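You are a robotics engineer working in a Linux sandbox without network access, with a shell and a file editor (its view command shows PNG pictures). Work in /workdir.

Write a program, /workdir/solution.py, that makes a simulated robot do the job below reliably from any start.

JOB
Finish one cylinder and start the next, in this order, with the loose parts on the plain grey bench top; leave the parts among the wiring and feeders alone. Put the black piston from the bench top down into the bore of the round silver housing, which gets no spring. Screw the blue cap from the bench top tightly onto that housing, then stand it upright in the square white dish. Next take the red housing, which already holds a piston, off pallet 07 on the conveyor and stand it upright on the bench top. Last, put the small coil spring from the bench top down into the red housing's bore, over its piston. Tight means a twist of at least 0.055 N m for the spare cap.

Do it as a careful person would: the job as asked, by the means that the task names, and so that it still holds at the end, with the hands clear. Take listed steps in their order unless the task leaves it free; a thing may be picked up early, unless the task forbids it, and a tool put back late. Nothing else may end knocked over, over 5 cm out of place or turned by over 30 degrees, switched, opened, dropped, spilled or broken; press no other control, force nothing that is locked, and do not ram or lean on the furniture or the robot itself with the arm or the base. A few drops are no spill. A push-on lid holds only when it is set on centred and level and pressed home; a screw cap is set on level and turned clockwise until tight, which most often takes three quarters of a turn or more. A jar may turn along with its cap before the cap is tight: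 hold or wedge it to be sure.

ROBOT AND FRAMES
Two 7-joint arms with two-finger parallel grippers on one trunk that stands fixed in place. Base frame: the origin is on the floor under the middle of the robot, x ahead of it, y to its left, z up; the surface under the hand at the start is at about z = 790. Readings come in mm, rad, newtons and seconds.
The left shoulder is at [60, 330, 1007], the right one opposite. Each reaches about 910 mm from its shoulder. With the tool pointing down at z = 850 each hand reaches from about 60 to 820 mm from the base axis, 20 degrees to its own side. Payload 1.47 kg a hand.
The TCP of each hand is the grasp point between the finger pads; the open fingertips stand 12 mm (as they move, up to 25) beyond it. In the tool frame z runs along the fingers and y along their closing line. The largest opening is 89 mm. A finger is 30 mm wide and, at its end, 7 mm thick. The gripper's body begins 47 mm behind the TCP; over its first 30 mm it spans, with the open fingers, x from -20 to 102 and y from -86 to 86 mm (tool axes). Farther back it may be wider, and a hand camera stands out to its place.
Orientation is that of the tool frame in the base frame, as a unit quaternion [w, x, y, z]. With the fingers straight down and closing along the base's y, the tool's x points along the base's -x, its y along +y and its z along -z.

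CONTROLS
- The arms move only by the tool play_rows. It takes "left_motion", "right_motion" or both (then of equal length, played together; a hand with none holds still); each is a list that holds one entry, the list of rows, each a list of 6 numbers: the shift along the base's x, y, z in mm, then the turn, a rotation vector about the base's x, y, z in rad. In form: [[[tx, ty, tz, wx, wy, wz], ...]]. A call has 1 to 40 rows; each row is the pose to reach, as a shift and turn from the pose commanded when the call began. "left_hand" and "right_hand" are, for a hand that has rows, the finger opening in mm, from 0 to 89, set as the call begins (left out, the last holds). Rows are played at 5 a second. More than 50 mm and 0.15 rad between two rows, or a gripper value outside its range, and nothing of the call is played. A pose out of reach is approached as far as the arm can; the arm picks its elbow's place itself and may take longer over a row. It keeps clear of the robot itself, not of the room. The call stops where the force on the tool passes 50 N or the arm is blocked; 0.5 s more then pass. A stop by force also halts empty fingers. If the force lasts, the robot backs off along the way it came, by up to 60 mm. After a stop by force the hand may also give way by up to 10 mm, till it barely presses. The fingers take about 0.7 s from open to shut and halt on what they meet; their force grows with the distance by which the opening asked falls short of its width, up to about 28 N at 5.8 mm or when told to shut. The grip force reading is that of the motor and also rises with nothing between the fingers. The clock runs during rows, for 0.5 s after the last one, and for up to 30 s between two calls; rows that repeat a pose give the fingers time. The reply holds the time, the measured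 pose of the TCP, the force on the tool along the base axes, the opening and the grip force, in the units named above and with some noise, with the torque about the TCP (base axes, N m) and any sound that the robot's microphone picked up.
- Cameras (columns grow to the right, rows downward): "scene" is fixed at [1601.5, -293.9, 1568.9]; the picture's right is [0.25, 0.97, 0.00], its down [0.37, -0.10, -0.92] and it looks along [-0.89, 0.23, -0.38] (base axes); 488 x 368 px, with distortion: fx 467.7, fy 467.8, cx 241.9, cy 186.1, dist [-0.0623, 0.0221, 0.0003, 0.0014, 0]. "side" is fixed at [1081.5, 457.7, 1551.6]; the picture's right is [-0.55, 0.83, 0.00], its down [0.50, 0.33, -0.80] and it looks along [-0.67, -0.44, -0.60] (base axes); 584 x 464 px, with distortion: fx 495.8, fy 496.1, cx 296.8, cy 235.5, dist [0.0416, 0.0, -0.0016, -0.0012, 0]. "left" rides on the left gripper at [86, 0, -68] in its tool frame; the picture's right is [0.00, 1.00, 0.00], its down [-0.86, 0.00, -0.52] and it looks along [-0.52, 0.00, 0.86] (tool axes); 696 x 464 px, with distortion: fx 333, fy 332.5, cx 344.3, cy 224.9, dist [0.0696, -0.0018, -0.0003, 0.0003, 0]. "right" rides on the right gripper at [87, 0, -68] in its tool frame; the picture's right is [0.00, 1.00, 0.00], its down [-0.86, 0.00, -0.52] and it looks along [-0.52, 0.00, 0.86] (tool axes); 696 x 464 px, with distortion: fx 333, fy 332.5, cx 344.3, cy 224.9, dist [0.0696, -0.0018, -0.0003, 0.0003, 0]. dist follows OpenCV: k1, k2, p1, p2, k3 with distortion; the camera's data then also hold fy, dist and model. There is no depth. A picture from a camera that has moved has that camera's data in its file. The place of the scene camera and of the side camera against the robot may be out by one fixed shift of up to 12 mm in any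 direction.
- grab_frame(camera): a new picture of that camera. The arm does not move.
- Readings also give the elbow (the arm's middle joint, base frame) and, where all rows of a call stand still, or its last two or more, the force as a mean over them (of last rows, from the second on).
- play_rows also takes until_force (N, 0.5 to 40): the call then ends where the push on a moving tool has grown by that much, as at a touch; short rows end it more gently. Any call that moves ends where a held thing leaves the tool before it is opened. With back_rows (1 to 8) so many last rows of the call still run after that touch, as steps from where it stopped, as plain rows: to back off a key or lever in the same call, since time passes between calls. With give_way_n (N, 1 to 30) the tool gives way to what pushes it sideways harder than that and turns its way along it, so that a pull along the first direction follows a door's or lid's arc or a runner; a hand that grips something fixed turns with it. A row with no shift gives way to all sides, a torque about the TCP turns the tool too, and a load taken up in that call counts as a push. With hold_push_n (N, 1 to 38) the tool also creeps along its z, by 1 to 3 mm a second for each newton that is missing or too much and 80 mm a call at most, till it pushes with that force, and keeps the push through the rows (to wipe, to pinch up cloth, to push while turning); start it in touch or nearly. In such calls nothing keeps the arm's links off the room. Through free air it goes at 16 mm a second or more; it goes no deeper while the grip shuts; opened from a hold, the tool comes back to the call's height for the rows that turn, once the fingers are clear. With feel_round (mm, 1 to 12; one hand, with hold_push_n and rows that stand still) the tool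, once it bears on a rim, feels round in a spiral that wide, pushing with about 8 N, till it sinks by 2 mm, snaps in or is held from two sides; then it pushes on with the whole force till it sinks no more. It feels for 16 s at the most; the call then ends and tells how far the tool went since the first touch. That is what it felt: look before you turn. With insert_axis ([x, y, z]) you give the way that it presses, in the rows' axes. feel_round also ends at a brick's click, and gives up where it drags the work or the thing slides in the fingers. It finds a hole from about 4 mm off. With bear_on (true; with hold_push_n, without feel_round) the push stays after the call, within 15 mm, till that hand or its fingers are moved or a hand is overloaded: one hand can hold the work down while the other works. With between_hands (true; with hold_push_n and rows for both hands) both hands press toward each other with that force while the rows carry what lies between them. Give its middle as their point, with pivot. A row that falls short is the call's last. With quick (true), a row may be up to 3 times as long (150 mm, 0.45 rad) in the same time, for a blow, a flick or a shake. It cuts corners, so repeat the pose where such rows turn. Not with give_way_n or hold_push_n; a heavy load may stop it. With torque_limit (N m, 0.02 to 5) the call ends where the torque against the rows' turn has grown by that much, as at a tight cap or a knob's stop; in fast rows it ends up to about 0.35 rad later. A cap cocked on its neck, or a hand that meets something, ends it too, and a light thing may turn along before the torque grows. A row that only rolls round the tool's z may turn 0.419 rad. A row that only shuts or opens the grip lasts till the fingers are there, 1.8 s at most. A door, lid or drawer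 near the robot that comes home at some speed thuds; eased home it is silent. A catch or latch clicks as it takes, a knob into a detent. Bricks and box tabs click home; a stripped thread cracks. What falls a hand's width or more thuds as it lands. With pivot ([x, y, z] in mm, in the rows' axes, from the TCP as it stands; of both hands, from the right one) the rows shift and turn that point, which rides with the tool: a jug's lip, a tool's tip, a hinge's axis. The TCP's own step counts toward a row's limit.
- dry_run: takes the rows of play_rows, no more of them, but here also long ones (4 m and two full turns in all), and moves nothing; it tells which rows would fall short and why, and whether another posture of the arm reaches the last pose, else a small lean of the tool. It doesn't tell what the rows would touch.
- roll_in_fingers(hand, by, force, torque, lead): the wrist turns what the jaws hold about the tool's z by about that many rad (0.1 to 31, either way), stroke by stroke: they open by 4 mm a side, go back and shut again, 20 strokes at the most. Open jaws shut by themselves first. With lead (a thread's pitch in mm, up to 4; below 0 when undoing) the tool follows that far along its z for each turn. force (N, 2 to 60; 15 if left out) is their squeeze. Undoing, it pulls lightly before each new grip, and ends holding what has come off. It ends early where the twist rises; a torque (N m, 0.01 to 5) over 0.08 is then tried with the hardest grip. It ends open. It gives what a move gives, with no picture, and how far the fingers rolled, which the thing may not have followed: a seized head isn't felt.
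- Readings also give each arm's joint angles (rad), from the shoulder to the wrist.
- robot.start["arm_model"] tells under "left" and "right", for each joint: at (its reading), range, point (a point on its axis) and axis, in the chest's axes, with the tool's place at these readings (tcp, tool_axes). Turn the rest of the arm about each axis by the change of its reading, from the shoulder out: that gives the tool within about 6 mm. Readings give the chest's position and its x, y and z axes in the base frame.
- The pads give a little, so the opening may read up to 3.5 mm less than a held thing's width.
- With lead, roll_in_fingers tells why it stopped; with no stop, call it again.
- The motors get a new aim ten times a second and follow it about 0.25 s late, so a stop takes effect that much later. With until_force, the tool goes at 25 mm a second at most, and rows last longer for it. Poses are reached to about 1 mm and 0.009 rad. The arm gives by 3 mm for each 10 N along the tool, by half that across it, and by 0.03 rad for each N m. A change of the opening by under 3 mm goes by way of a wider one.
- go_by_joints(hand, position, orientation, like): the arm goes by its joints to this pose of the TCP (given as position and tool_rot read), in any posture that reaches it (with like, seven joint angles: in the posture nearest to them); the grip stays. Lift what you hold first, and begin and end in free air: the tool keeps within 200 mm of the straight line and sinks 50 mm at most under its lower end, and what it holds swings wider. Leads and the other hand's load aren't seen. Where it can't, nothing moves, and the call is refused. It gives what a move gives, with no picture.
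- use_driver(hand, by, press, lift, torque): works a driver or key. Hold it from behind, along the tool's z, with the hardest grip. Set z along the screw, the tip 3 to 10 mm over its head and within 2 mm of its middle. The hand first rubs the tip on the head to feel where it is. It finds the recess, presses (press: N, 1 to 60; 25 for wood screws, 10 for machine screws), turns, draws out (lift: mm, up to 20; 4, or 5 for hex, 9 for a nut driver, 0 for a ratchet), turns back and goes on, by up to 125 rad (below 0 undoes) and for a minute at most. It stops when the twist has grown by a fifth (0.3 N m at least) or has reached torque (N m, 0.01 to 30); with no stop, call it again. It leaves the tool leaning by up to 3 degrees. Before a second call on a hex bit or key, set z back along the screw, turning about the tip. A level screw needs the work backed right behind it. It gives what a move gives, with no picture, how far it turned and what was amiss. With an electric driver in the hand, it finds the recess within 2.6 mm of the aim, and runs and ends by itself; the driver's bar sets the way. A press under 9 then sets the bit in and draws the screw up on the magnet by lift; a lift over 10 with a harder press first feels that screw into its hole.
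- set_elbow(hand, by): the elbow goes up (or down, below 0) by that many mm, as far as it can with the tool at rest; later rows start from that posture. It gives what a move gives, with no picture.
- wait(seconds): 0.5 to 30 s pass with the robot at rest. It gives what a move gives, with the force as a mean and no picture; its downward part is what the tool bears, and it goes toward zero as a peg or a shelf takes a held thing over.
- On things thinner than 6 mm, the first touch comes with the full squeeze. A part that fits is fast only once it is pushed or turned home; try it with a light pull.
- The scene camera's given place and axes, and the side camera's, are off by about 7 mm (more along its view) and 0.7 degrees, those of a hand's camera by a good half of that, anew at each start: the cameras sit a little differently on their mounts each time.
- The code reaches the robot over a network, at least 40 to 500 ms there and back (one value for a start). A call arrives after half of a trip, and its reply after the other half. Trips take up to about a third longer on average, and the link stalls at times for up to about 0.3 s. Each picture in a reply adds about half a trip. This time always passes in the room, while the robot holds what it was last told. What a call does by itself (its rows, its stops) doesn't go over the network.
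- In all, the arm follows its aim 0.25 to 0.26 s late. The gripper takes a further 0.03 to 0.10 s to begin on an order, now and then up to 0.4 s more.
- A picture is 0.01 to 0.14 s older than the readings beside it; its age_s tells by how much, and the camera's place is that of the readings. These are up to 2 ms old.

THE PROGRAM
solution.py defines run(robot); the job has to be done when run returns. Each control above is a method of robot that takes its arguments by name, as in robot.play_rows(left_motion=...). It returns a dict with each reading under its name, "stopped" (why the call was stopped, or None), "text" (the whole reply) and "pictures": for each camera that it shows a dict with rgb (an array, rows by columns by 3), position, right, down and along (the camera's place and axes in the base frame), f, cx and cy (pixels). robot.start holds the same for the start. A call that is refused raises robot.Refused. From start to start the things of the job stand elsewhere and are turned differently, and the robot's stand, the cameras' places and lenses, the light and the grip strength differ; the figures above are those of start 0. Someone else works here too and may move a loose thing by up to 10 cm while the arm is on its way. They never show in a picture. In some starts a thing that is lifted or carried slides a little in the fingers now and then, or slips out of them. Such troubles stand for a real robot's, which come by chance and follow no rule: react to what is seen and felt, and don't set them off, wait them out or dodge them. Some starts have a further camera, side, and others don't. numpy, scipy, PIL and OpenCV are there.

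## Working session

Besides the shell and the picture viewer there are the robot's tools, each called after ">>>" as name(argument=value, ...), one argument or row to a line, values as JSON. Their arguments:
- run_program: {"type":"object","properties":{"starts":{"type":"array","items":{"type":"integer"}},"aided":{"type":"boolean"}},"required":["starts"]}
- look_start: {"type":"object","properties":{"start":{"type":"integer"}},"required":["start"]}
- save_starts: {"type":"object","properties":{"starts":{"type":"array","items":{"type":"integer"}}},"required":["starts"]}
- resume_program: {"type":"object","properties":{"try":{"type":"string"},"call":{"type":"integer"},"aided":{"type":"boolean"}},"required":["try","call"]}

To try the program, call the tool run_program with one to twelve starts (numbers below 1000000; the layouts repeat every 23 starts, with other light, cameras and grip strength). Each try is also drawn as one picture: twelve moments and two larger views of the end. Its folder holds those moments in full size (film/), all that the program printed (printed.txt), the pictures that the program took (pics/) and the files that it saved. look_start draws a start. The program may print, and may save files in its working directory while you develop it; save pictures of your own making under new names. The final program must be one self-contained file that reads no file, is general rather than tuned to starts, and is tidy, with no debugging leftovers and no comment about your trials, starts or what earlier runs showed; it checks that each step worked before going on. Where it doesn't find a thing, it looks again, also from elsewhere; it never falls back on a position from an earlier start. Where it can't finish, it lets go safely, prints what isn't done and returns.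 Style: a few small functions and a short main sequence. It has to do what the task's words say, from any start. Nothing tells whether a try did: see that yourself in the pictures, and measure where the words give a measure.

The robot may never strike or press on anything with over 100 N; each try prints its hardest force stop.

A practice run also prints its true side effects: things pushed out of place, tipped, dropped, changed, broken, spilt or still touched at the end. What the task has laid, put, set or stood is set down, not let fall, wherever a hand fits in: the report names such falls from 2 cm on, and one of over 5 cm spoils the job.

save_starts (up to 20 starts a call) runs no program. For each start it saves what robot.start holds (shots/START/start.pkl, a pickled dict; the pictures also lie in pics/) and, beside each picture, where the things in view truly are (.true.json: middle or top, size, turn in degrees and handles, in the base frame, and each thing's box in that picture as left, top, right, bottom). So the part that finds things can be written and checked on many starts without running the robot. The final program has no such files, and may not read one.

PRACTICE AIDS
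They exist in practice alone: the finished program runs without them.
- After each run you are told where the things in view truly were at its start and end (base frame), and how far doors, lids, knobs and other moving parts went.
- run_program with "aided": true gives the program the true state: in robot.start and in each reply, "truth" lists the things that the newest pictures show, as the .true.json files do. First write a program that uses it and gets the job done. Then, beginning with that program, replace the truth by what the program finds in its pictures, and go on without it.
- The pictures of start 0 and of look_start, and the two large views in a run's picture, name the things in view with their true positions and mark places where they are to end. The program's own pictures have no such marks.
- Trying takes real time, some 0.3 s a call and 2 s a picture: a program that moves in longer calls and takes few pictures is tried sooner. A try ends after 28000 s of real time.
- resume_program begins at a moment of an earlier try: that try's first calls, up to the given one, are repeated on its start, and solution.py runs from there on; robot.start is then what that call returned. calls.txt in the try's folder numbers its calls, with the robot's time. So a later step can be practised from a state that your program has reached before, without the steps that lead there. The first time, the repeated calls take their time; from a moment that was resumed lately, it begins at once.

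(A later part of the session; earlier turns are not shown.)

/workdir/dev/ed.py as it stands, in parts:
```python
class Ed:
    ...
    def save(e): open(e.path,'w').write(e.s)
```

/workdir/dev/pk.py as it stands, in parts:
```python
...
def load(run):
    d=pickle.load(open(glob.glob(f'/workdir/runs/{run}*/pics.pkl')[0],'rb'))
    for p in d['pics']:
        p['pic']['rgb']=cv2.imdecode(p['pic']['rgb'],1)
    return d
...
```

>>> run_program(
  starts=[200,201,202,203,204,205,206,207,208,209,210,211],
  aided=false,
)

```text
start 200: the program ran to its end; ended at 383 s after 210 calls; force stops 0; side effects: none; picture: runs/036_start200/film.png
truly, at the start (base frame, mm): large piston middle [470.0, 3.0, 802.0], turned -113.0 degrees; housing silver top [259.0, 90.0, 793.0], turned -76.0 degrees; large-bore housing middle [259.0, 90.0, 802.0], turned -154.0 degrees; weighing dish top [523.0, -165.0, 793.0], turned 81.0 degrees; large-bore housing middle [742.0, 413.0, 973.0], turned -100.0 degrees; assembly bench top top [430.0, -350.0, 790.0], turned -90.0 degrees; coil spring middle [416.0, 188.0, 798.0], turned 14.0 degrees; housing red top [742.0, 413.0, 964.0], turned -90.0 degrees; small piston middle [460.0, -38.0, 802.0], turned -90.0 degrees; spare cap middle [400.0, 30.0, 794.0], turned -90.0 degrees; weighing dish middle [523.0, -165.0, 795.0], turned 81.0 degrees
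truly, at the end (base frame, mm): large piston middle [523.0, -165.0, 808.0], turned 67.0 degrees; housing silver top [523.0, -165.0, 796.0], turned 73.0 degrees; large-bore housing middle [523.0, -165.0, 805.0], turned -5.0 degrees; weighing dish top [523.0, -165.0, 793.0], turned 81.0 degrees; large-bore housing middle [368.0, -10.0, 802.0], turned 166.0 degrees; assembly bench top top [430.0, -350.0, 790.0], turned -90.0 degrees; coil spring middle [369.0, -10.0, 805.0], turned -18.0 degrees; housing red top [368.0, -10.0, 793.0], turned 176.0 degrees
truly, parts that move: gauge plunger slides from 0 (shut) to 55 (open) mm: -0 at the start, -0 to -0 on the way, -0 at the end; spring slide slides from 0 (shut) to 80 (open) mm: 0 at the start, 0 to 0 on the way, 0 at the end; conveyor clamp knob turns from 0 (shut) to 180 (open) degrees: 0 at the start, 0 to 0 on the way, 0 at the end; clamp link slides from -5 (shut) to 5 (open) mm: 0 at the start, 0 to 0 on the way, 0 at the end; plate clamp knob turns from 0 (shut) to 180 (open) degrees: 0 at the start, 0 to 0 on the way, 0 at the end; near limit switch slides from 0 (shut) to 4 (open) mm: -0 at the start, -0 to -0 on the way, -0 at the end

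start 201: the program ran to its end; ended at 659 s after 321 calls; force stops 0; side effects: none; picture: runs/036_start201/film.png
truly, at the start (base frame, mm): large piston middle [346.0, 47.0, 802.0], turned 142.0 degrees; housing silver top [489.0, 218.0, 793.0], turned 122.0 degrees; large-bore housing middle [489.0, 218.0, 802.0], turned 44.0 degrees; weighing dish top [385.0, -136.0, 793.0], turned -110.0 degrees; large-bore housing middle [742.0, 413.0, 973.0], turned -100.0 degrees; assembly bench top top [430.0, -350.0, 790.0], turned -90.0 degrees; coil spring middle [615.0, 203.0, 798.0], turned 153.0 degrees; housing red top [742.0, 413.0, 964.0], turned -90.0 degrees; weighing dish middle [385.0, -136.0, 795.0], turned -110.0 degrees; small piston middle [460.0, -102.0, 802.0], turned -90.0 degrees; near limit switch middle [600.0, 448.0, 939.0], slid to -0.0 (shut 0.0, open 4.0); spare cap middle [400.0, 30.0, 794.0], turned -90.0 degrees
truly, at the end (base frame, mm): large piston middle [385.0, -137.0, 808.0], turned 124.0 degrees; housing silver top [385.0, -136.0, 796.0], turned 1.0 degrees; large-bore housing middle [385.0, -136.0, 805.0], turned -77.0 degrees; weighing dish top [385.0, -136.0, 793.0], turned -110.0 degrees; large-bore housing middle [423.0, -7.0, 802.0], turned 165.0 degrees; assembly bench top top [430.0, -350.0, 790.0], turned -90.0 degrees; coil spring middle [558.0, 183.0, 797.0], turned 75.0 degrees; housing red top [423.0, -7.0, 793.0], turned 175.0 degrees; near limit switch middle [600.0, 448.0, 939.0], slid to -0.0 (shut 0.0, open 4.0); spare cap middle [385.0, -136.0, 818.0], turned 167.0 degrees
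truly, parts that move: near limit switch slides from 0 (shut) to 4 (open) mm: -0 at the start, -0 to -0 on the way, -0 at the end; gauge plunger slides from 0 (shut) to 55 (open) mm: -0 at the start, -0 to -0 on the way, -0 at the end; spring slide slides from 0 (shut) to 80 (open) mm: 0 at the start, 0 to 0 on the way, 0 at the end; conveyor clamp knob turns from 0 (shut) to 180 (open) degrees: 0 at the start, 0 to 0 on the way, 0 at the end; clamp link slides from -5 (shut) to 5 (open) mm: 0 at the start, 0 to 0 on the way, 0 at the end; plate clamp knob turns from 0 (shut) to 180 (open) degrees: 0 at the start, 0 to 0 on the way, 0 at the end
fill_dish: the cylinder slipped out of the fingers
insert_spring: the spring slipped out of the fingers
insert_spring: the spring is out of reach of the left arm
insert_spring: the right arm did not get through: fell short
insert_spring: the right arm did not get through: fell short
insert_spring: the right arm did not get through: fell short
insert_spring: the right arm did not get through: fell short
insert_spring: the right arm did not get through: fell short
insert_spring: the right arm did not get through: fell short
insert_spring: the right arm did not get through: fell short
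insert_spring: the right arm did not get through: fell short
Not done: insert_spring

start 202: the program ran to its end; ended at 351 s after 214 calls; force stops 0; side effects: none; picture: runs/036_start202/film.png
truly, at the start (base frame, mm): large piston middle [499.0, -48.0, 802.0], turned 9.0 degrees; housing silver top [384.0, -199.0, 793.0], turned 127.0 degrees; large-bore housing middle [384.0, -199.0, 802.0], turned 49.0 degrees; weighing dish top [595.0, 96.0, 793.0], turned 126.0 degrees; large-bore housing middle [792.0, 363.0, 973.0], turned -100.0 degrees; assembly bench top top [480.0, -400.0, 790.0], turned -90.0 degrees; coil spring middle [522.0, 1.0, 798.0], turned -118.0 degrees; housing red top [792.0, 363.0, 964.0], turned -90.0 degrees
truly, at the end (base frame, mm): large piston middle [595.0, 93.0, 808.0], turned 157.0 degrees; housing silver top [594.0, 94.0, 796.0], turned -48.0 degrees; large-bore housing middle [594.0, 94.0, 805.0], turned -126.0 degrees; weighing dish top [595.0, 96.0, 793.0], turned 126.0 degrees; large-bore housing middle [417.0, -16.0, 802.0], turned 168.0 degrees; assembly bench top top [480.0, -400.0, 790.0], turned -90.0 degrees; coil spring middle [417.0, -16.0, 805.0], turned -79.0 degrees; housing red top [417.0, -16.0, 793.0], turned 178.0 degrees
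truly, parts that move: gauge plunger slides from 0 (shut) to 55 (open) mm: -0 at the start, -0 to -0 on the way, -0 at the end; conveyor clamp knob turns from 0 (shut) to 180 (open) degrees: 0 at the start, 0 to 0 on the way, 0 at the end; clamp link slides from -5 (shut) to 5 (open) mm: 0 at the start, 0 to 0 on the way, 0 at the end; plate clamp knob turns from 0 (shut) to 180 (open) degrees: 0 at the start, 0 to 0 on the way, 0 at the end; near limit switch slides from 0 (shut) to 4 (open) mm: -0 at the start, -0 to -0 on the way, -0 at the end

start 203: the program ran to its end; ended at 382 s after 204 calls; force stops 0; side effects: none; picture: runs/036_start203/film.png
truly, at the start (base frame, mm): large piston middle [388.0, 176.0, 802.0], turned 52.0 degrees; housing silver top [470.0, 234.0, 793.0], turned -93.0 degrees; large-bore housing middle [470.0, 234.0, 802.0], turned -171.0 degrees; weighing dish top [548.0, 6.0, 793.0], turned -165.0 degrees; large-bore housing middle [742.0, 363.0, 973.0], turned -100.0 degrees; assembly bench top top [430.0, -400.0, 790.0], turned -90.0 degrees; coil spring middle [544.0, 114.0, 798.0], turned 175.0 degrees; housing red top [742.0, 363.0, 964.0], turned -90.0 degrees
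truly, at the end (base frame, mm): large piston middle [549.0, 6.0, 808.0], turned -166.0 degrees; housing silver top [549.0, 6.0, 796.0], turned 96.0 degrees; large-bore housing middle [549.0, 6.0, 805.0], turned 18.0 degrees; weighing dish top [548.0, 6.0, 793.0], turned -165.0 degrees; large-bore housing middle [383.0, -10.0, 802.0], turned 169.0 degrees; assembly bench top top [430.0, -400.0, 790.0], turned -90.0 degrees; coil spring middle [384.0, -10.0, 805.0], turned 151.0 degrees; housing red top [383.0, -10.0, 793.0], turned 179.0 degrees
truly, parts that move: gauge plunger slides from 0 (shut) to 55 (open) mm: -0 at the start, -0 to -0 on the way, -0 at the end; spring slide slides from 0 (shut) to 80 (open) mm: 0 at the start, 0 to 0 on the way, 0 at the end; conveyor clamp knob turns from 0 (shut) to 180 (open) degrees: 0 at the start, 0 to 0 on the way, 0 at the end; clamp link slides from -5 (shut) to 5 (open) mm: 0 at the start, 0 to 0 on the way, 0 at the end; plate clamp knob turns from 0 (shut) to 180 (open) degrees: 0 at the start, 0 to 0 on the way, 0 at the end; near limit switch slides from 0 (shut) to 4 (open) mm: -0 at the start, -0 to -0 on the way, -0 at the end

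start 204: the program ran to its end; ended at 317 s after 200 calls; force stops 0; side effects: none; picture: runs/036_start204/film.png
truly, at the start (base frame, mm): large piston middle [227.0, 116.0, 802.0], turned 53.0 degrees; housing silver top [215.0, 47.0, 793.0], turned 3.0 degrees; large-bore housing middle [215.0, 47.0, 802.0], turned -75.0 degrees; weighing dish top [486.0, -207.0, 793.0], turned -152.0 degrees; large-bore housing middle [692.0, 363.0, 973.0], turned -100.0 degrees; assembly bench top top [380.0, -400.0, 790.0], turned -90.0 degrees; coil spring middle [395.0, 73.0, 798.0], turned 167.0 degrees; housing red top [692.0, 363.0, 964.0], turned -90.0 degrees; near limit switch middle [550.0, 398.0, 939.0], slid to -0.0 (shut 0.0, open 4.0); spare cap middle [350.0, -20.0, 794.0], turned -90.0 degrees
truly, at the end (base frame, mm): large piston middle [485.0, -207.0, 808.0], turned 171.0 degrees; housing silver top [485.0, -208.0, 796.0], turned 124.0 degrees; large-bore housing middle [485.0, -208.0, 805.0], turned 46.0 degrees; weighing dish top [486.0, -207.0, 793.0], turned -152.0 degrees; large-bore housing middle [379.0, -24.0, 802.0], turned 169.0 degrees; assembly bench top top [380.0, -400.0, 790.0], turned -90.0 degrees; coil spring middle [378.0, -25.0, 805.0], turned 160.0 degrees; housing red top [379.0, -24.0, 793.0], turned 179.0 degrees; near limit switch middle [550.0, 398.0, 939.0], slid to -0.0 (shut 0.0, open 4.0); spare cap middle [485.0, -208.0, 818.0], turned -53.0 degrees; small piston middle [410.0, -178.0, 802.0], turned -90.0 degrees
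truly, parts that move: near limit switch slides from 0 (shut) to 4 (open) mm: -0 at the start, -0 to -0 on the way, -0 at the end; gauge plunger slides from 0 (shut) to 55 (open) mm: -0 at the start, -0 to -0 on the way, -0 at the end; spring slide slides from 0 (shut) to 80 (open) mm: 0 at the start, 0 to 0 on the way, 0 at the end; conveyor clamp knob turns from 0 (shut) to 180 (open) degrees: 0 at the start, 0 to 0 on the way, 0 at the end; clamp link slides from -5 (shut) to 5 (open) mm: 0 at the start, 0 to 0 on the way, 0 at the end; plate clamp knob turns from 0 (shut) to 180 (open) degrees: 0 at the start, 0 to 0 on the way, 0 at the end
fill_dish: the cylinder slipped out of the fingers

start 205: the program ran to its end; ended at 361 s after 230 calls; force stops 0; side effects: none; picture: runs/036_start205/film.png
truly, at the start (base frame, mm): large piston middle [248.0, -120.0, 802.0], turned -90.0 degrees; housing silver top [354.0, -158.0, 793.0], turned -173.0 degrees; large-bore housing middle [354.0, -158.0, 802.0], turned 109.0 degrees; weighing dish top [555.0, -221.0, 793.0], turned -150.0 degrees; large-bore housing middle [742.0, 313.0, 973.0], turned -100.0 degrees; assembly bench top top [430.0, -450.0, 790.0], turned -90.0 degrees; coil spring middle [283.0, 76.0, 798.0], turned 115.0 degrees; housing red top [742.0, 313.0, 964.0], turned -90.0 degrees; spare cap middle [400.0, -70.0, 794.0], turned -90.0 degrees; near limit switch middle [600.0, 348.0, 939.0], slid to -0.0 (shut 0.0, open 4.0)
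truly, at the end (base frame, mm): large piston middle [555.0, -220.0, 808.0], turned -124.0 degrees; housing silver top [555.0, -221.0, 796.0], turned 82.0 degrees; large-bore housing middle [555.0, -221.0, 805.0], turned 4.0 degrees; weighing dish top [555.0, -221.0, 793.0], turned -150.0 degrees; large-bore housing middle [411.0, -15.0, 802.0], turned 172.0 degrees; assembly bench top top [430.0, -450.0, 790.0], turned -90.0 degrees; coil spring middle [412.0, -16.0, 805.0], turned 103.0 degrees; housing red top [411.0, -15.0, 793.0], turned -178.0 degrees; near limit switch middle [600.0, 348.0, 939.0], slid to -0.0 (shut 0.0, open 4.0); small piston middle [460.0, -207.0, 802.0], turned -90.0 degrees
truly, parts that move: near limit switch slides from 0 (shut) to 4 (open) mm: -0 at the start, -0 to -0 on the way, -0 at the end; spring slide slides from 0 (shut) to 80 (open) mm: 0 at the start, 0 to 0 on the way, 0 at the end; gauge plunger slides from 0 (shut) to 55 (open) mm: -0 at the start, -0 to -0 on the way, -0 at the end; conveyor clamp knob turns from 0 (shut) to 180 (open) degrees: 0 at the start, 0 to 0 on the way, 0 at the end; clamp link slides from -5 (shut) to 5 (open) mm: 0 at the start, 0 to 0 on the way, 0 at the end; plate clamp knob turns from 0 (shut) to 180 (open) degrees: 0 at the start, 0 to 0 on the way, 0 at the end
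fill_dish: the cylinder slipped out of the fingers

start 206: the program ran to its end; ended at 363 s after 201 calls; force stops 0; side effects: none; picture: runs/036_start206/film.png
truly, at the start (base frame, mm): large piston middle [437.0, 92.0, 802.0], turned -115.0 degrees; housing silver top [366.0, -18.0, 793.0], turned 3.0 degrees; large-bore housing middle [366.0, -18.0, 802.0], turned -75.0 degrees; weighing dish top [517.0, 66.0, 793.0], turned 15.0 degrees; large-bore housing middle [792.0, 363.0, 973.0], turned -100.0 degrees; assembly bench top top [480.0, -400.0, 790.0], turned -90.0 degrees; coil spring middle [529.0, 200.0, 798.0], turned -160.0 degrees; housing red top [792.0, 363.0, 964.0], turned -90.0 degrees; spare cap middle [450.0, -20.0, 794.0], turned -90.0 degrees; small piston middle [510.0, -66.0, 802.0], turned -90.0 degrees; weighing dish middle [517.0, 66.0, 795.0], turned 15.0 degrees
truly, at the end (base frame, mm): large piston middle [518.0, 66.0, 808.0], turned -106.0 degrees; housing silver top [518.0, 66.0, 796.0], turned -54.0 degrees; large-bore housing middle [518.0, 66.0, 805.0], turned -132.0 degrees; weighing dish top [517.0, 66.0, 793.0], turned 15.0 degrees; large-bore housing middle [408.0, -18.0, 802.0], turned 169.0 degrees; assembly bench top top [480.0, -400.0, 790.0], turned -90.0 degrees; coil spring middle [408.0, -18.0, 805.0], turned -126.0 degrees; housing red top [408.0, -18.0, 793.0], turned 179.0 degrees; near limit switch middle [650.0, 398.0, 939.0], slid to -0.0 (shut 0.0, open 4.0)
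truly, parts that move: near limit switch slides from 0 (shut) to 4 (open) mm: -0 at the start, -0 to -0 on the way, -0 at the end; gauge plunger slides from 0 (shut) to 55 (open) mm: -0 at the start, -0 to -0 on the way, -0 at the end; conveyor clamp knob turns from 0 (shut) to 180 (open) degrees: 0 at the start, 0 to 0 on the way, 0 at the end; clamp link slides from -5 (shut) to 5 (open) mm: 0 at the start, 0 to 0 on the way, 0 at the end; plate clamp knob turns from 0 (shut) to 180 (open) degrees: 0 at the start, 0 to 0 on the way, 0 at the end

start 207: the program ran to its end; ended at 337 s after 204 calls; force stops 0; side effects: none; picture: runs/036_start207/film.png
truly, at the start (base frame, mm): large piston middle [317.0, 163.0, 802.0], turned 114.0 degrees; housing silver top [302.0, 235.0, 793.0], turned 154.0 degrees; large-bore housing middle [302.0, 235.0, 802.0], turned 76.0 degrees; weighing dish top [261.0, -31.0, 793.0], turned 107.0 degrees; large-bore housing middle [692.0, 363.0, 973.0], turned -100.0 degrees; assembly bench top top [380.0, -400.0, 790.0], turned -90.0 degrees; coil spring middle [384.0, 103.0, 798.0], turned 62.0 degrees; housing red top [692.0, 363.0, 964.0], turned -90.0 degrees; spare cap middle [350.0, -20.0, 794.0], turned -90.0 degrees; weighing dish middle [261.0, -31.0, 795.0], turned 107.0 degrees; small piston middle [364.0, -120.0, 802.0], turned -90.0 degrees
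truly, at the end (base frame, mm): large piston middle [262.0, -32.0, 808.0], turned -124.0 degrees; housing silver top [262.0, -32.0, 796.0], turned -66.0 degrees; large-bore housing middle [262.0, -32.0, 805.0], turned -144.0 degrees; weighing dish top [261.0, -31.0, 793.0], turned 107.0 degrees; large-bore housing middle [391.0, -23.0, 802.0], turned 168.0 degrees; assembly bench top top [380.0, -400.0, 790.0], turned -90.0 degrees; coil spring middle [392.0, -23.0, 805.0], turned 58.0 degrees; housing red top [391.0, -23.0, 793.0], turned 178.0 degrees
truly, parts that move: gauge plunger slides from 0 (shut) to 55 (open) mm: -0 at the start, -0 to -0 on the way, -0 at the end; spring slide slides from 0 (shut) to 80 (open) mm: 0 at the start, 0 to 0 on the way, 0 at the end; conveyor clamp knob turns from 0 (shut) to 180 (open) degrees: 0 at the start, 0 to 0 on the way, 0 at the end; clamp link slides from -5 (shut) to 5 (open) mm: 0 at the start, 0 to 0 on the way, 0 at the end; plate clamp knob turns from 0 (shut) to 180 (open) degrees: 0 at the start, 0 to 0 on the way, 0 at the end; near limit switch slides from 0 (shut) to 4 (open) mm: -0 at the start, -0 to -0 on the way, -0 at the end

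start 208: the program ran to its end; ended at 424 s after 247 calls; force stops 0; side effects: none; picture: runs/036_start208/film.png
truly, at the start (base frame, mm): large piston middle [462.0, 229.0, 802.0], turned 8.0 degrees; housing silver top [585.0, 139.0, 793.0], turned -46.0 degrees; large-bore housing middle [585.0, 139.0, 802.0], turned -124.0 degrees; weighing dish top [606.0, -42.0, 793.0], turned -167.0 degrees; large-bore housing middle [792.0, 413.0, 973.0], turned -100.0 degrees; assembly bench top top [480.0, -350.0, 790.0], turned -90.0 degrees; coil spring middle [556.0, 269.0, 798.0], turned -44.0 degrees; housing red top [792.0, 413.0, 964.0], turned -90.0 degrees; small piston middle [465.0, -70.0, 802.0], turned -90.0 degrees; spare cap middle [450.0, 30.0, 794.0], turned -90.0 degrees
truly, at the end (base frame, mm): large piston middle [608.0, -41.0, 808.0], turned 151.0 degrees; housing silver top [608.0, -41.0, 796.0], turned 102.0 degrees; large-bore housing middle [608.0, -41.0, 805.0], turned 24.0 degrees; weighing dish top [606.0, -42.0, 793.0], turned -167.0 degrees; large-bore housing middle [396.0, -12.0, 802.0], turned 166.0 degrees; assembly bench top top [480.0, -350.0, 790.0], turned -90.0 degrees; coil spring middle [396.0, -11.0, 805.0], turned -82.0 degrees; housing red top [396.0, -12.0, 793.0], turned 176.0 degrees; near limit switch middle [650.0, 448.0, 939.0], slid to -0.0 (shut 0.0, open 4.0)
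truly, parts that move: near limit switch slides from 0 (shut) to 4 (open) mm: -0 at the start, -0 to -0 on the way, -0 at the end; gauge plunger slides from 0 (shut) to 55 (open) mm: -0 at the start, -0 to -0 on the way, -0 at the end; spring slide slides from 0 (shut) to 80 (open) mm: 0 at the start, 0 to 0 on the way, 0 at the end; conveyor clamp knob turns from 0 (shut) to 180 (open) degrees: 0 at the start, 0 to 0 on the way, 0 at the end; clamp link slides from -5 (shut) to 5 (open) mm: 0 at the start, 0 to 0 on the way, 0 at the end; plate clamp knob turns from 0 (shut) to 180 (open) degrees: 0 at the start, 0 to 0 on the way, 0 at the end
fill_dish: the left arm did not get through: fell short

start 209: the program ran to its end; ended at 758 s after 422 calls; force stops 0; side effects: none; picture: runs/036_start209/film.png
truly, at the start (base frame, mm): large piston middle [306.0, 52.0, 802.0], turned -51.0 degrees; housing silver top [517.0, 85.0, 793.0], turned -172.0 degrees; large-bore housing middle [517.0, 85.0, 802.0], turned 110.0 degrees; weighing dish top [365.0, -178.0, 793.0], turned 30.0 degrees; large-bore housing middle [742.0, 363.0, 973.0], turned -100.0 degrees; assembly bench top top [430.0, -400.0, 790.0], turned -90.0 degrees; coil spring middle [447.0, -34.0, 798.0], turned -142.0 degrees; housing red top [742.0, 363.0, 964.0], turned -90.0 degrees
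truly, at the end (base frame, mm): large piston middle [517.0, 85.0, 805.0], turned -26.0 degrees; housing silver top [517.0, 85.0, 793.0], turned -172.0 degrees; large-bore housing middle [517.0, 85.0, 802.0], turned 110.0 degrees; weighing dish top [365.0, -178.0, 793.0], turned 30.0 degrees; large-bore housing middle [742.0, 363.0, 973.0], turned -100.0 degrees; assembly bench top top [430.0, -400.0, 790.0], turned -90.0 degrees; coil spring middle [447.0, -34.0, 798.0], turned -142.0 degrees; housing red top [742.0, 363.0, 964.0], turned -90.0 degrees; weighing dish middle [365.0, -178.0, 795.0], turned 30.0 degrees; small piston middle [460.0, -197.0, 802.0], turned -90.0 degrees
truly, parts that move: gauge plunger slides from 0 (shut) to 55 (open) mm: -0 at the start, -0 to -0 on the way, -0 at the end; spring slide slides from 0 (shut) to 80 (open) mm: 0 at the start, 0 to 0 on the way, 0 at the end; conveyor clamp knob turns from 0 (shut) to 180 (open) degrees: 0 at the start, 0 to 0 on the way, 0 at the end; clamp link slides from -5 (shut) to 5 (open) mm: 0 at the start, 0 to 0 on the way, 0 at the end
insert_piston: the piston slipped out of the fingers
screw_cap_on: the cap slipped out of the fingers
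screw_cap_on: the cap cannot be found
screw_cap_on: the cap cannot be found
screw_cap_on: the cap cannot be found
screw_cap_on: the cap cannot be found
screw_cap_on: the cap cannot be found
screw_cap_on: the cap cannot be found
screw_cap_on: the cap cannot be found
screw_cap_on: the cap cannot be found
screw_cap_on: the cap cannot be found
Not done: screw_cap_on, tighten_cap, fill_dish, fetch_red_housing, insert_spring

start 210: the program ran to its end; ended at 396 s after 206 calls; force stops 0; side effects: none; picture: runs/036_start210/film.png
truly, at the start (base frame, mm): large piston middle [429.0, 152.0, 802.0], turned 16.0 degrees; housing silver top [611.0, -22.0, 793.0], turned 31.0 degrees; large-bore housing middle [611.0, -22.0, 802.0], turned -47.0 degrees; weighing dish top [465.0, -343.0, 793.0], turned -77.0 degrees; large-bore housing middle [792.0, 363.0, 973.0], turned -100.0 degrees; assembly bench top top [480.0, -400.0, 790.0], turned -90.0 degrees; coil spring middle [337.0, -57.0, 798.0], turned -123.0 degrees; housing red top [792.0, 363.0, 964.0], turned -90.0 degrees; spare cap middle [450.0, -20.0, 794.0], turned -90.0 degrees
truly, at the end (base frame, mm): large piston middle [466.0, -342.0, 808.0], turned 157.0 degrees; housing silver top [466.0, -341.0, 796.0], turned -164.0 degrees; large-bore housing middle [466.0, -341.0, 805.0], turned 118.0 degrees; weighing dish top [465.0, -343.0, 793.0], turned -77.0 degrees; large-bore housing middle [430.0, -22.0, 802.0], turned 169.0 degrees; assembly bench top top [480.0, -400.0, 790.0], turned -90.0 degrees; coil spring middle [431.0, -21.0, 805.0], turned -110.0 degrees; housing red top [430.0, -22.0, 793.0], turned 179.0 degrees; spare cap middle [466.0, -341.0, 818.0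], turned -24.0 degrees; weighing dish middle [465.0, -343.0, 795.0], turned -77.0 degrees; small piston middle [510.0, -241.0, 802.0], turned -90.0 degrees
truly, parts that move: gauge plunger slides from 0 (shut) to 55 (open) mm: -0 at the start, -0 to -0 on the way, -0 at the end; spring slide slides from 0 (shut) to 80 (open) mm: 0 at the start, 0 to 0 on the way, 0 at the end; conveyor clamp knob turns from 0 (shut) to 180 (open) degrees: 0 at the start, 0 to 0 on the way, 0 at the end; clamp link slides from -5 (shut) to 5 (open) mm: 0 at the start, 0 to 0 on the way, 0 at the end; plate clamp knob turns from 0 (shut) to 180 (open) degrees: 0 at the start, 0 to 0 on the way, 0 at the end; near limit switch slides from 0 (shut) to 4 (open) mm: -0 at the start, -0 to -0 on the way, -0 at the end

start 211: the program ran to its end; ended at 401 s after 231 calls; force stops 0; side effects: none; picture: runs/036_start211/film.png
truly, at the start (base frame, mm): large piston middle [238.0, 186.0, 802.0], turned 43.0 degrees; housing silver top [309.0, 120.0, 793.0], turned -72.0 degrees; large-bore housing middle [309.0, 120.0, 802.0], turned -150.0 degrees; weighing dish top [228.0, -92.0, 793.0], turned -31.0 degrees; large-bore housing middle [692.0, 413.0, 973.0], turned -100.0 degrees; assembly bench top top [380.0, -350.0, 790.0], turned -90.0 degrees; coil spring middle [396.0, 77.0, 798.0], turned -93.0 degrees; housing red top [692.0, 413.0, 964.0], turned -90.0 degrees; small piston middle [345.0, -70.0, 802.0], turned -90.0 degrees; spare cap middle [350.0, 30.0, 794.0], turned -90.0 degrees; near limit switch middle [550.0, 448.0, 939.0], slid to -0.0 (shut 0.0, open 4.0); weighing dish middle [228.0, -92.0, 795.0], turned -31.0 degrees
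truly, at the end (base frame, mm): large piston middle [228.0, -92.0, 808.0], turned -139.0 degrees; housing silver top [228.0, -92.0, 796.0], turned 127.0 degrees; large-bore housing middle [228.0, -92.0, 805.0], turned 49.0 degrees; weighing dish top [228.0, -92.0, 793.0], turned -31.0 degrees; large-bore housing middle [426.0, -17.0, 802.0], turned 166.0 degrees; assembly bench top top [380.0, -350.0, 790.0], turned -90.0 degrees; coil spring middle [426.0, -17.0, 805.0], turned -104.0 degrees; housing red top [426.0, -17.0, 793.0], turned 176.0 degrees; near limit switch middle [550.0, 448.0, 939.0], slid to -0.0 (shut 0.0, open 4.0); gauge plunger middle [660.0, -500.0, 952.0], slid to -0.0 (shut 0.0, open 55.0)
truly, parts that move: near limit switch slides from 0 (shut) to 4 (open) mm: -0 at the start, -0 to -0 on the way, -0 at the end; gauge plunger slides from 0 (shut) to 55 (open) mm: -0 at the start, -0 to -0 on the way, -0 at the end; spring slide slides from 0 (shut) to 80 (open) mm: 0 at the start, 0 to 0 on the way, 0 at the end; conveyor clamp knob turns from 0 (shut) to 180 (open) degrees: 0 at the start, 0 to 0 on the way, 0 at the end; clamp link slides from -5 (shut) to 5 (open) mm: 0 at the start, 0 to 0 on the way, 0 at the end; plate clamp knob turns from 0 (shut) to 180 (open) degrees: 0 at the start, 0 to 0 on the way, 0 at the end
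insert_piston: the piston slipped out of the fingers
fill_dish: the cylinder slipped out of the fingers
```

View /workdir/runs/036_start209/film.png

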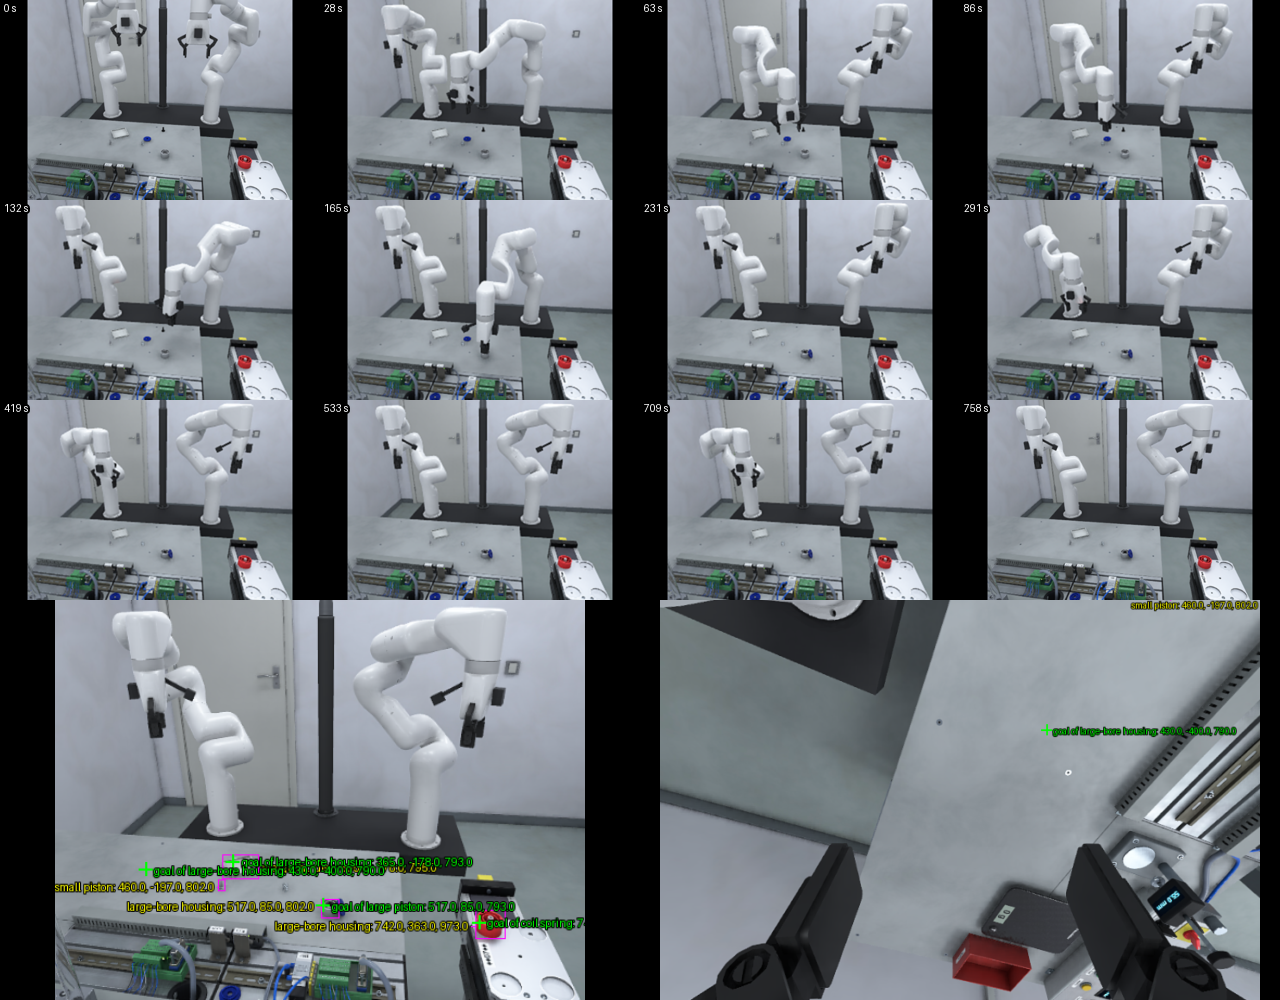

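```bash
cd /workdir && ls runs/036_start209 runs/036_start209/pics | head -120; cat runs/036_start209/calls.txt | cut -c1-220 | sed -n 95,150p
```

```text
runs/036_start209:
calls.txt
film
film.png
pics
printed.txt
solution.py

runs/036_start209/pics:
000_left.json
000_left.png
000_right.json
000_right.png
000_scene.json
000_scene.png
000_side.json
000_side.png
004_right.json
004_right.png
006_right.json
006_right.png
008_right.json
008_right.png
012_left.json
012_left.png
015_left.json
015_left.png
017_left.json
017_left.png
020_left.json
020_left.png
022_left.json
022_left.png
025_left.json
025_left.png
027_left.json
027_left.png
030_left.json
030_left.png
032_left.json
032_left.png
044_right.json
044_right.png
047_right.json
047_right.png
049_right.json
049_right.png
052_right.json
052_right.png
054_right.json
054_right.png
057_right.json
057_right.png
069_left.json
069_left.png
073_right.json
073_right.png
077_left.json
077_left.png
090_left.json
090_left.png
093_left.json
093_left.png
104_left.json
104_left.png
120_left.json
120_left.png
122_left.json
122_left.png
137_left.json
137_left.png
139_left.json
139_left.png
143_right.json
143_right.png
145_right.json
145_right.png
147_right.json
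147_right.png
150_right.json
150_right.png
152_right.json
152_right.png
155_left.json
155_left.png
157_left.json
157_left.png
160_left.json
160_left.png
162_left.json
162_left.png
164_left.json
164_left.png
168_right.json
168_right.png
170_right.json
170_right.png
173_left.json
173_left.png
176_left.json
176_left.png
178_left.json
178_left.png
180_left.json
180_left.png
184_right.json
184_right.png
186_right.json
186_right.png
188_right.json
188_right.png
191_left.json
191_left.png
194_left.json
194_left.png
196_left.json
196_left.png
199_right.json
199_right.png
202_right.json
95 167.5 s play_rows
96 167.7 s grab_frame
97 169.5 s play_rows
98 169.8 s grab_frame
99 172.3 s play_rows
100 173.4 s play_rows
101 174.4 s play_rows
102 175.4 s play_rows
103 180.2 s play_rows
104 181.2 s play_rows
105 182.9 s play_rows
106 184.3 s play_rows
107 187.9 s play_rows
108 189.4 s play_rows
109 190.4 s play_rows
110 191.6 s play_rows
111 191.9 s grab_frame
112 194.1 s play_rows
113 194.3 s grab_frame
114 198.2 s play_rows
115 200.6 s play_rows
116 200.8 s grab_frame
117 202.4 s play_rows
118 202.7 s grab_frame
119 204.1 s play_rows
120 204.4 s grab_frame
121 205.9 s play_rows
122 206.2 s grab_frame
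123 207.7 s play_rows
124 208.0 s grab_frame
125 211.1 s play_rows
126 213.7 s play_rows
127 214.0 s grab_frame
128 216.1 s play_rows
129 216.3 s grab_frame
130 217.7 s play_rows
131 217.9 s grab_frame
132 219.3 s play_rows
133 219.6 s grab_frame
134 220.9 s play_rows
135 221.2 s grab_frame
136 231.0 s play_rows
137 233.4 s play_rows
138 233.7 s grab_frame
139 236.1 s play_rows
140 236.4 s grab_frame
141 238.9 s play_rows
142 241.5 s play_rows
143 241.8 s grab_frame
144 244.7 s play_rows
145 244.9 s grab_frame
146 252.2 s play_rows
147 252.4 s grab_frame
148 254.6 s play_rows
149 254.9 s grab_frame
150 259.6 s play_rows
```

```bash
cd /workdir && python -c "
from PIL import Image
ims=[Image.open(f'runs/036_start209/pics/{n}.png').convert('RGB') for n in ['122_left','137_left','139_left','155_left']]
W,H=ims[0].size
o=Image.new('RGB',(2*W,2*H))
for i,m in enumerate(ims): o.paste(m,((i%2)*W,(i//2)*H))
o.save('v/a.png')"; cat dev/wrap.py; cat dev/dev.sh
```

```text
"""dev wrapper: logs calls, pictures and truth to files"""
import sys,pickle,builtins,traceback,numpy as np,cv2
sys.path.insert(0,'/workdir/dev')
np.set_printoptions(precision=2,suppress=True,linewidth=200)
cv2.setNumThreads(1)
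import main
NAMES={'piston':'large piston','housing':'housing','cap':'spare cap','cylinder':'housing','dish':'weighing dish','red housing':'red','spring':'coil spring'}
class Spy:
    def __init__(s,robot):
        s.robot=robot;s.start=robot.start;s.Refused=robot.Refused;s.f=open('trace.txt','w');s.n=0;s.pics=[];s.T={};s.last={};s.cells=[];s.note(robot.start)
    def note(s,r):
        for t in r.get('truth') or []:
            if 'centre' not in t and t['name']!='weighing dish': continue
            n=t['name'];p=np.array(t.get('centre') or t['top'],float)
            if n=='large-bore housing':
                reds=[np.array(u['top'][:2]) for u in r['truth'] if u['name']=='housing red']
                silv=[np.array(u['top'][:2]) for u in r['truth'] if u['name']=='housing silver']
                if any(np.linalg.norm(q-p[:2])<14 for q in reds): n='red'
                elif any(np.linalg.norm(q-p[:2])<14 for q in silv): n='housing'
                else: n='red' if p[2]>900 or ('red' in s.T and np.linalg.norm(s.T['red'][0]-p)<15) else 'housing'
            s.T[n]=(p,t.get('tilt'),t.get('yaw'))
    def log(s,*a): print(*a,file=s.f,flush=True)
    def __getattr__(s,name):
        f=getattr(s.robot,name)
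        def call(**k):
            r=f(**k);s.n+=1;s.note(r)
            if name=='grab_frame':
                s.pics.append(dict(n=s.n,pic=r['pictures'][k['camera']],hand=k['camera'],truth=r.get('truth')))
                now={n:v for n,v in s.T.items() if n in NAMES.values()}
                ch={n:v for n,v in now.items() if n not in s.last or np.abs(s.last[n][0]-v[0]).max()>2.5 or (s.last[n][1] or 0)!=(v[1] or 0)}
                s.last.update(ch)
                s.log(s.n,'PIC',len(s.pics)-1,k['camera'],' '.join(f'{n}:{v[0].astype(int)}t{v[1]}' for n,v in ch.items()))
                for a in (s.cells[0].arms if s.cells else []):
                    if a.load and NAMES[a.load] in s.T:
                        p,t,_=s.T[NAMES[a.load]];half={'piston':12,'cap':4,'cylinder':12.5,'red housing':12.5,'spring':8.5}[a.load]
                        s.log('>>> inhand',a.load,a.turn.inv().apply(p-half*main.UP-a.foot()).round(1),'tilt',t)
            else:
                h='left' if 'left_motion' in k or k.get('hand')=='left' else 'right'
                o={a:b for a,b in k.items() if 'motion' not in a}
                s.log(s.n,r['t'],h[0],np.array(r[h+'_position']),'F',np.array(r[h+'_contact_force']),'Tz',r[h+'_wrist_torque'][2],'g',r[h+'_grip_width'],'q7',r[h+'_joint angles'][6],np.round(r[h+'_joint angles'][:6],1),o or '',r['stopped'] or '',r['text'].split('chest axes')[1].partition('\n')[2][:160].replace('\n',' '))
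            return r
        return call
def run(robot,entry=None):
    spy=Spy(robot);cells=spy.cells
    def pr(*a): spy.log('>>>',*a); (builtins.print(*a) if len(a)==1 else None)
    main.print=pr
    m0=main.identify
    def identify(view,kind,guess,handled):
        f,h=m0(view,kind,guess,handled)
        t=spy.T.get(NAMES.get(kind))
        if f is not None: spy.log('   match',kind,'0.99',f,'err',(f-t[0])[:2] if t else '')
        return f,h
    main.identify=identify
    i0=main.Cell.__init__
    def init(c,r): i0(c,r);cells.append(c)
    main.Cell.__init__=init
    try: (entry or main.run)(spy)
    finally:
        mounts={a.side:a.mount for a in cells[0].arms} if cells else {}
        for p in spy.pics:
            p['pic']=dict(p['pic']);p['pic']['rgb']=cv2.imencode('.png',p['pic']['rgb'])[1]
        pickle.dump(dict(pics=spy.pics,mounts=mounts,bench=cells[0].bench if cells else 790),open('pics.pkl','wb'))
#!/bin/bash
printf "import sys; sys.path.insert(0,'/workdir/dev')\nfrom ${1:-wrap} import run\n" > /workdir/solution.py
```

View /workdir/v/a.png

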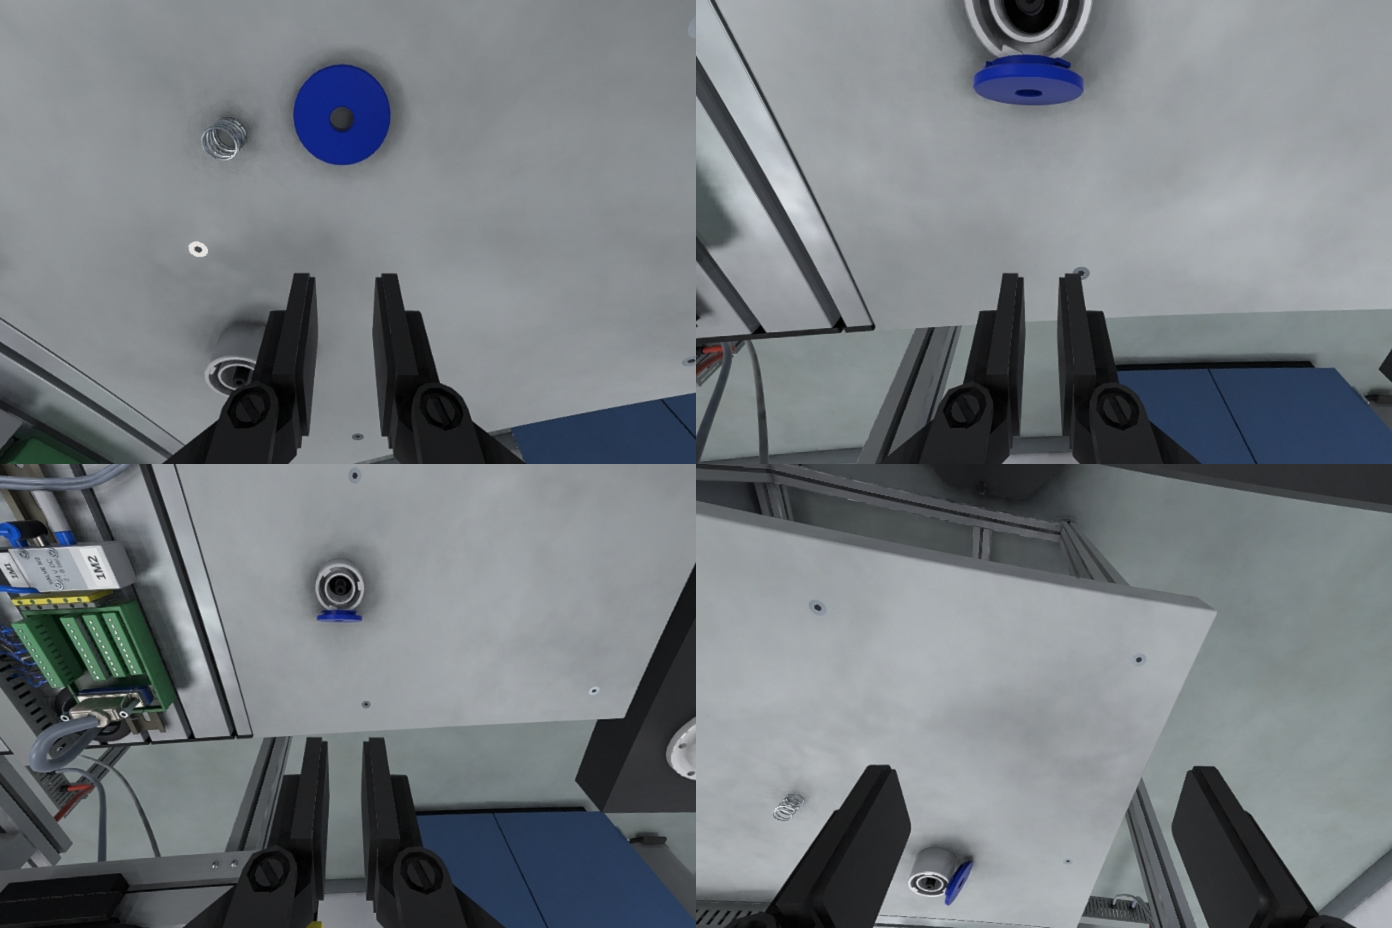

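```bash
cd /workdir && sed -n 225,330p runs/036_start201/calls.txt | awk '{printf "%s:%s:%s ", $1,$2,substr($4,1,1)}'; echo; ls runs/036_start201/pics/*.png | tail -40 | xargs -n1 basename | tr '\n' ' '
```

```text
225:465.9:p 226:469.3:p 227:472.7:p 228:473.1:g 229:477.0:p 230:480.9:p 231:481.3:g 232:484.6:p 233:485.1:g 234:488.3:p 235:488.7:g 236:493.1:p 237:493.4:g 238:497.8:p 239:500.5:p 240:500.8:g 241:503.1:p 242:503.5:g 243:505.0:p 244:505.4:g 245:507.0:p 246:507.4:g 247:508.9:p 248:509.3:g 249:513.4:p 250:516.3:p 251:516.8:g 252:518.3:p 253:518.7:g 254:521.0:p 255:521.4:g 256:522.9:p 257:523.3:g 258:525.6:p 259:526.0:g 260:533.6:p 261:534.0:g 262:538.0:p 263:538.4:g 264:542.4:p 265:542.8:g 266:547.5:p 267:547.9:g 268:553.1:p 269:553.5:g 270:559.4:p 271:562.7:p 272:563.1:g 273:566.5:p 274:566.9:g 275:570.1:p 276:571.1:p 277:574.0:p 278:574.5:g 279:577.8:p 280:578.2:g 281:581.4:p 282:582.5:p 283:585.4:p 284:585.8:g 285:589.0:p 286:589.5:g 287:592.8:p 288:594.0:p 289:596.9:p 290:597.3:g 291:600.4:p 292:600.8:g 293:604.2:p 294:605.4:p 295:608.3:p 296:608.7:g 297:612.0:p 298:612.5:g 299:615.6:p 300:616.8:p 301:619.7:p 302:620.2:g 303:623.4:p 304:623.8:g 305:627.0:p 306:628.1:p 307:631.0:p 308:631.4:g 309:634.6:p 310:635.0:g 311:638.5:p 312:639.6:p 313:642.6:p 314:643.0:g 315:646.2:p 316:646.6:g 317:650.1:p 318:651.3:p 319:654.2:p 320:654.6:g 321:658.7:p 
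248_left.png 251_left.png 253_left.png 269_right.png 272_left.png 274_left.png 276_left.png 279_left.png 282_right.png 284_right.png 286_right.png 288_right.png 290_right.png 293_left.png 295_left.png 298_left.png 300_left.png 302_left.png 304_left.png 306_left.png 308_left.png 310_left.png 313_left.png 316_right.png 318_right.png 322_right.png 324_right.png 329_right.png 331_right.png 335_right.png 337_right.png 341_right.png 343_right.png 348_right.png 350_right.png 354_right.png 356_right.png 360_right.png 362_right.png 367_right.png 
```

View /workdir/runs/036_start201/film.png

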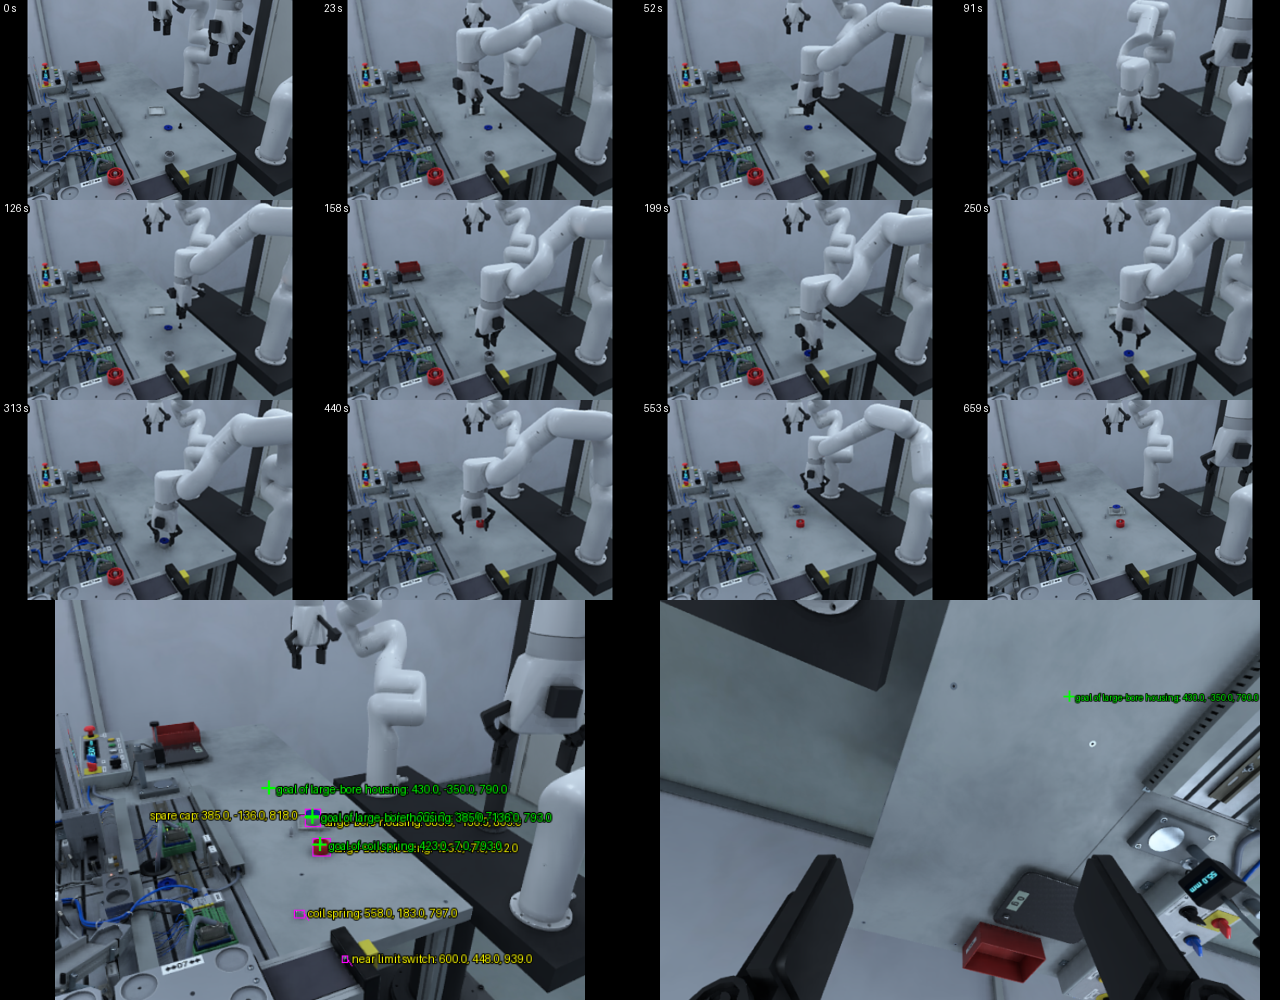

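```bash
cd /workdir && python -c "
from PIL import Image
ims=[Image.open(f'runs/036_start201/pics/{n}.png').convert('RGB') for n in ['253_left','269_right','272_left','274_left','276_left','279_left']]
W,H=ims[0].size
o=Image.new('RGB',(2*W,3*H))
for i,m in enumerate(ims): o.paste(m,((i%2)*W,(i//2)*H))
o.save('v/a.png')"; for n in 253_left 269_right 272_left 274_left 276_left 279_left 313_left 316_right 318_right 322_right; do python -c "
import json;d=json.load(open('/workdir/runs/036_start201/pics/$n.json'));print('$n',d.get('position'))"; done
```

```text
253_left [618.0, 171.4, 942.6]
269_right [413.2, 19.1, 942.3]
272_left [538.1, 101.3, 942.1]
274_left [537.0, 25.3, 1092.6]
276_left [495.5, 30.3, 942.1]
279_left [510.3, 229.3, 941.0]
313_left [189.3, -236.1, 942.4]
316_right [412.5, 19.3, 943.6]
318_right [244.8, 279.8, 943.4]
322_right [412.0, 18.0, 942.9]
```

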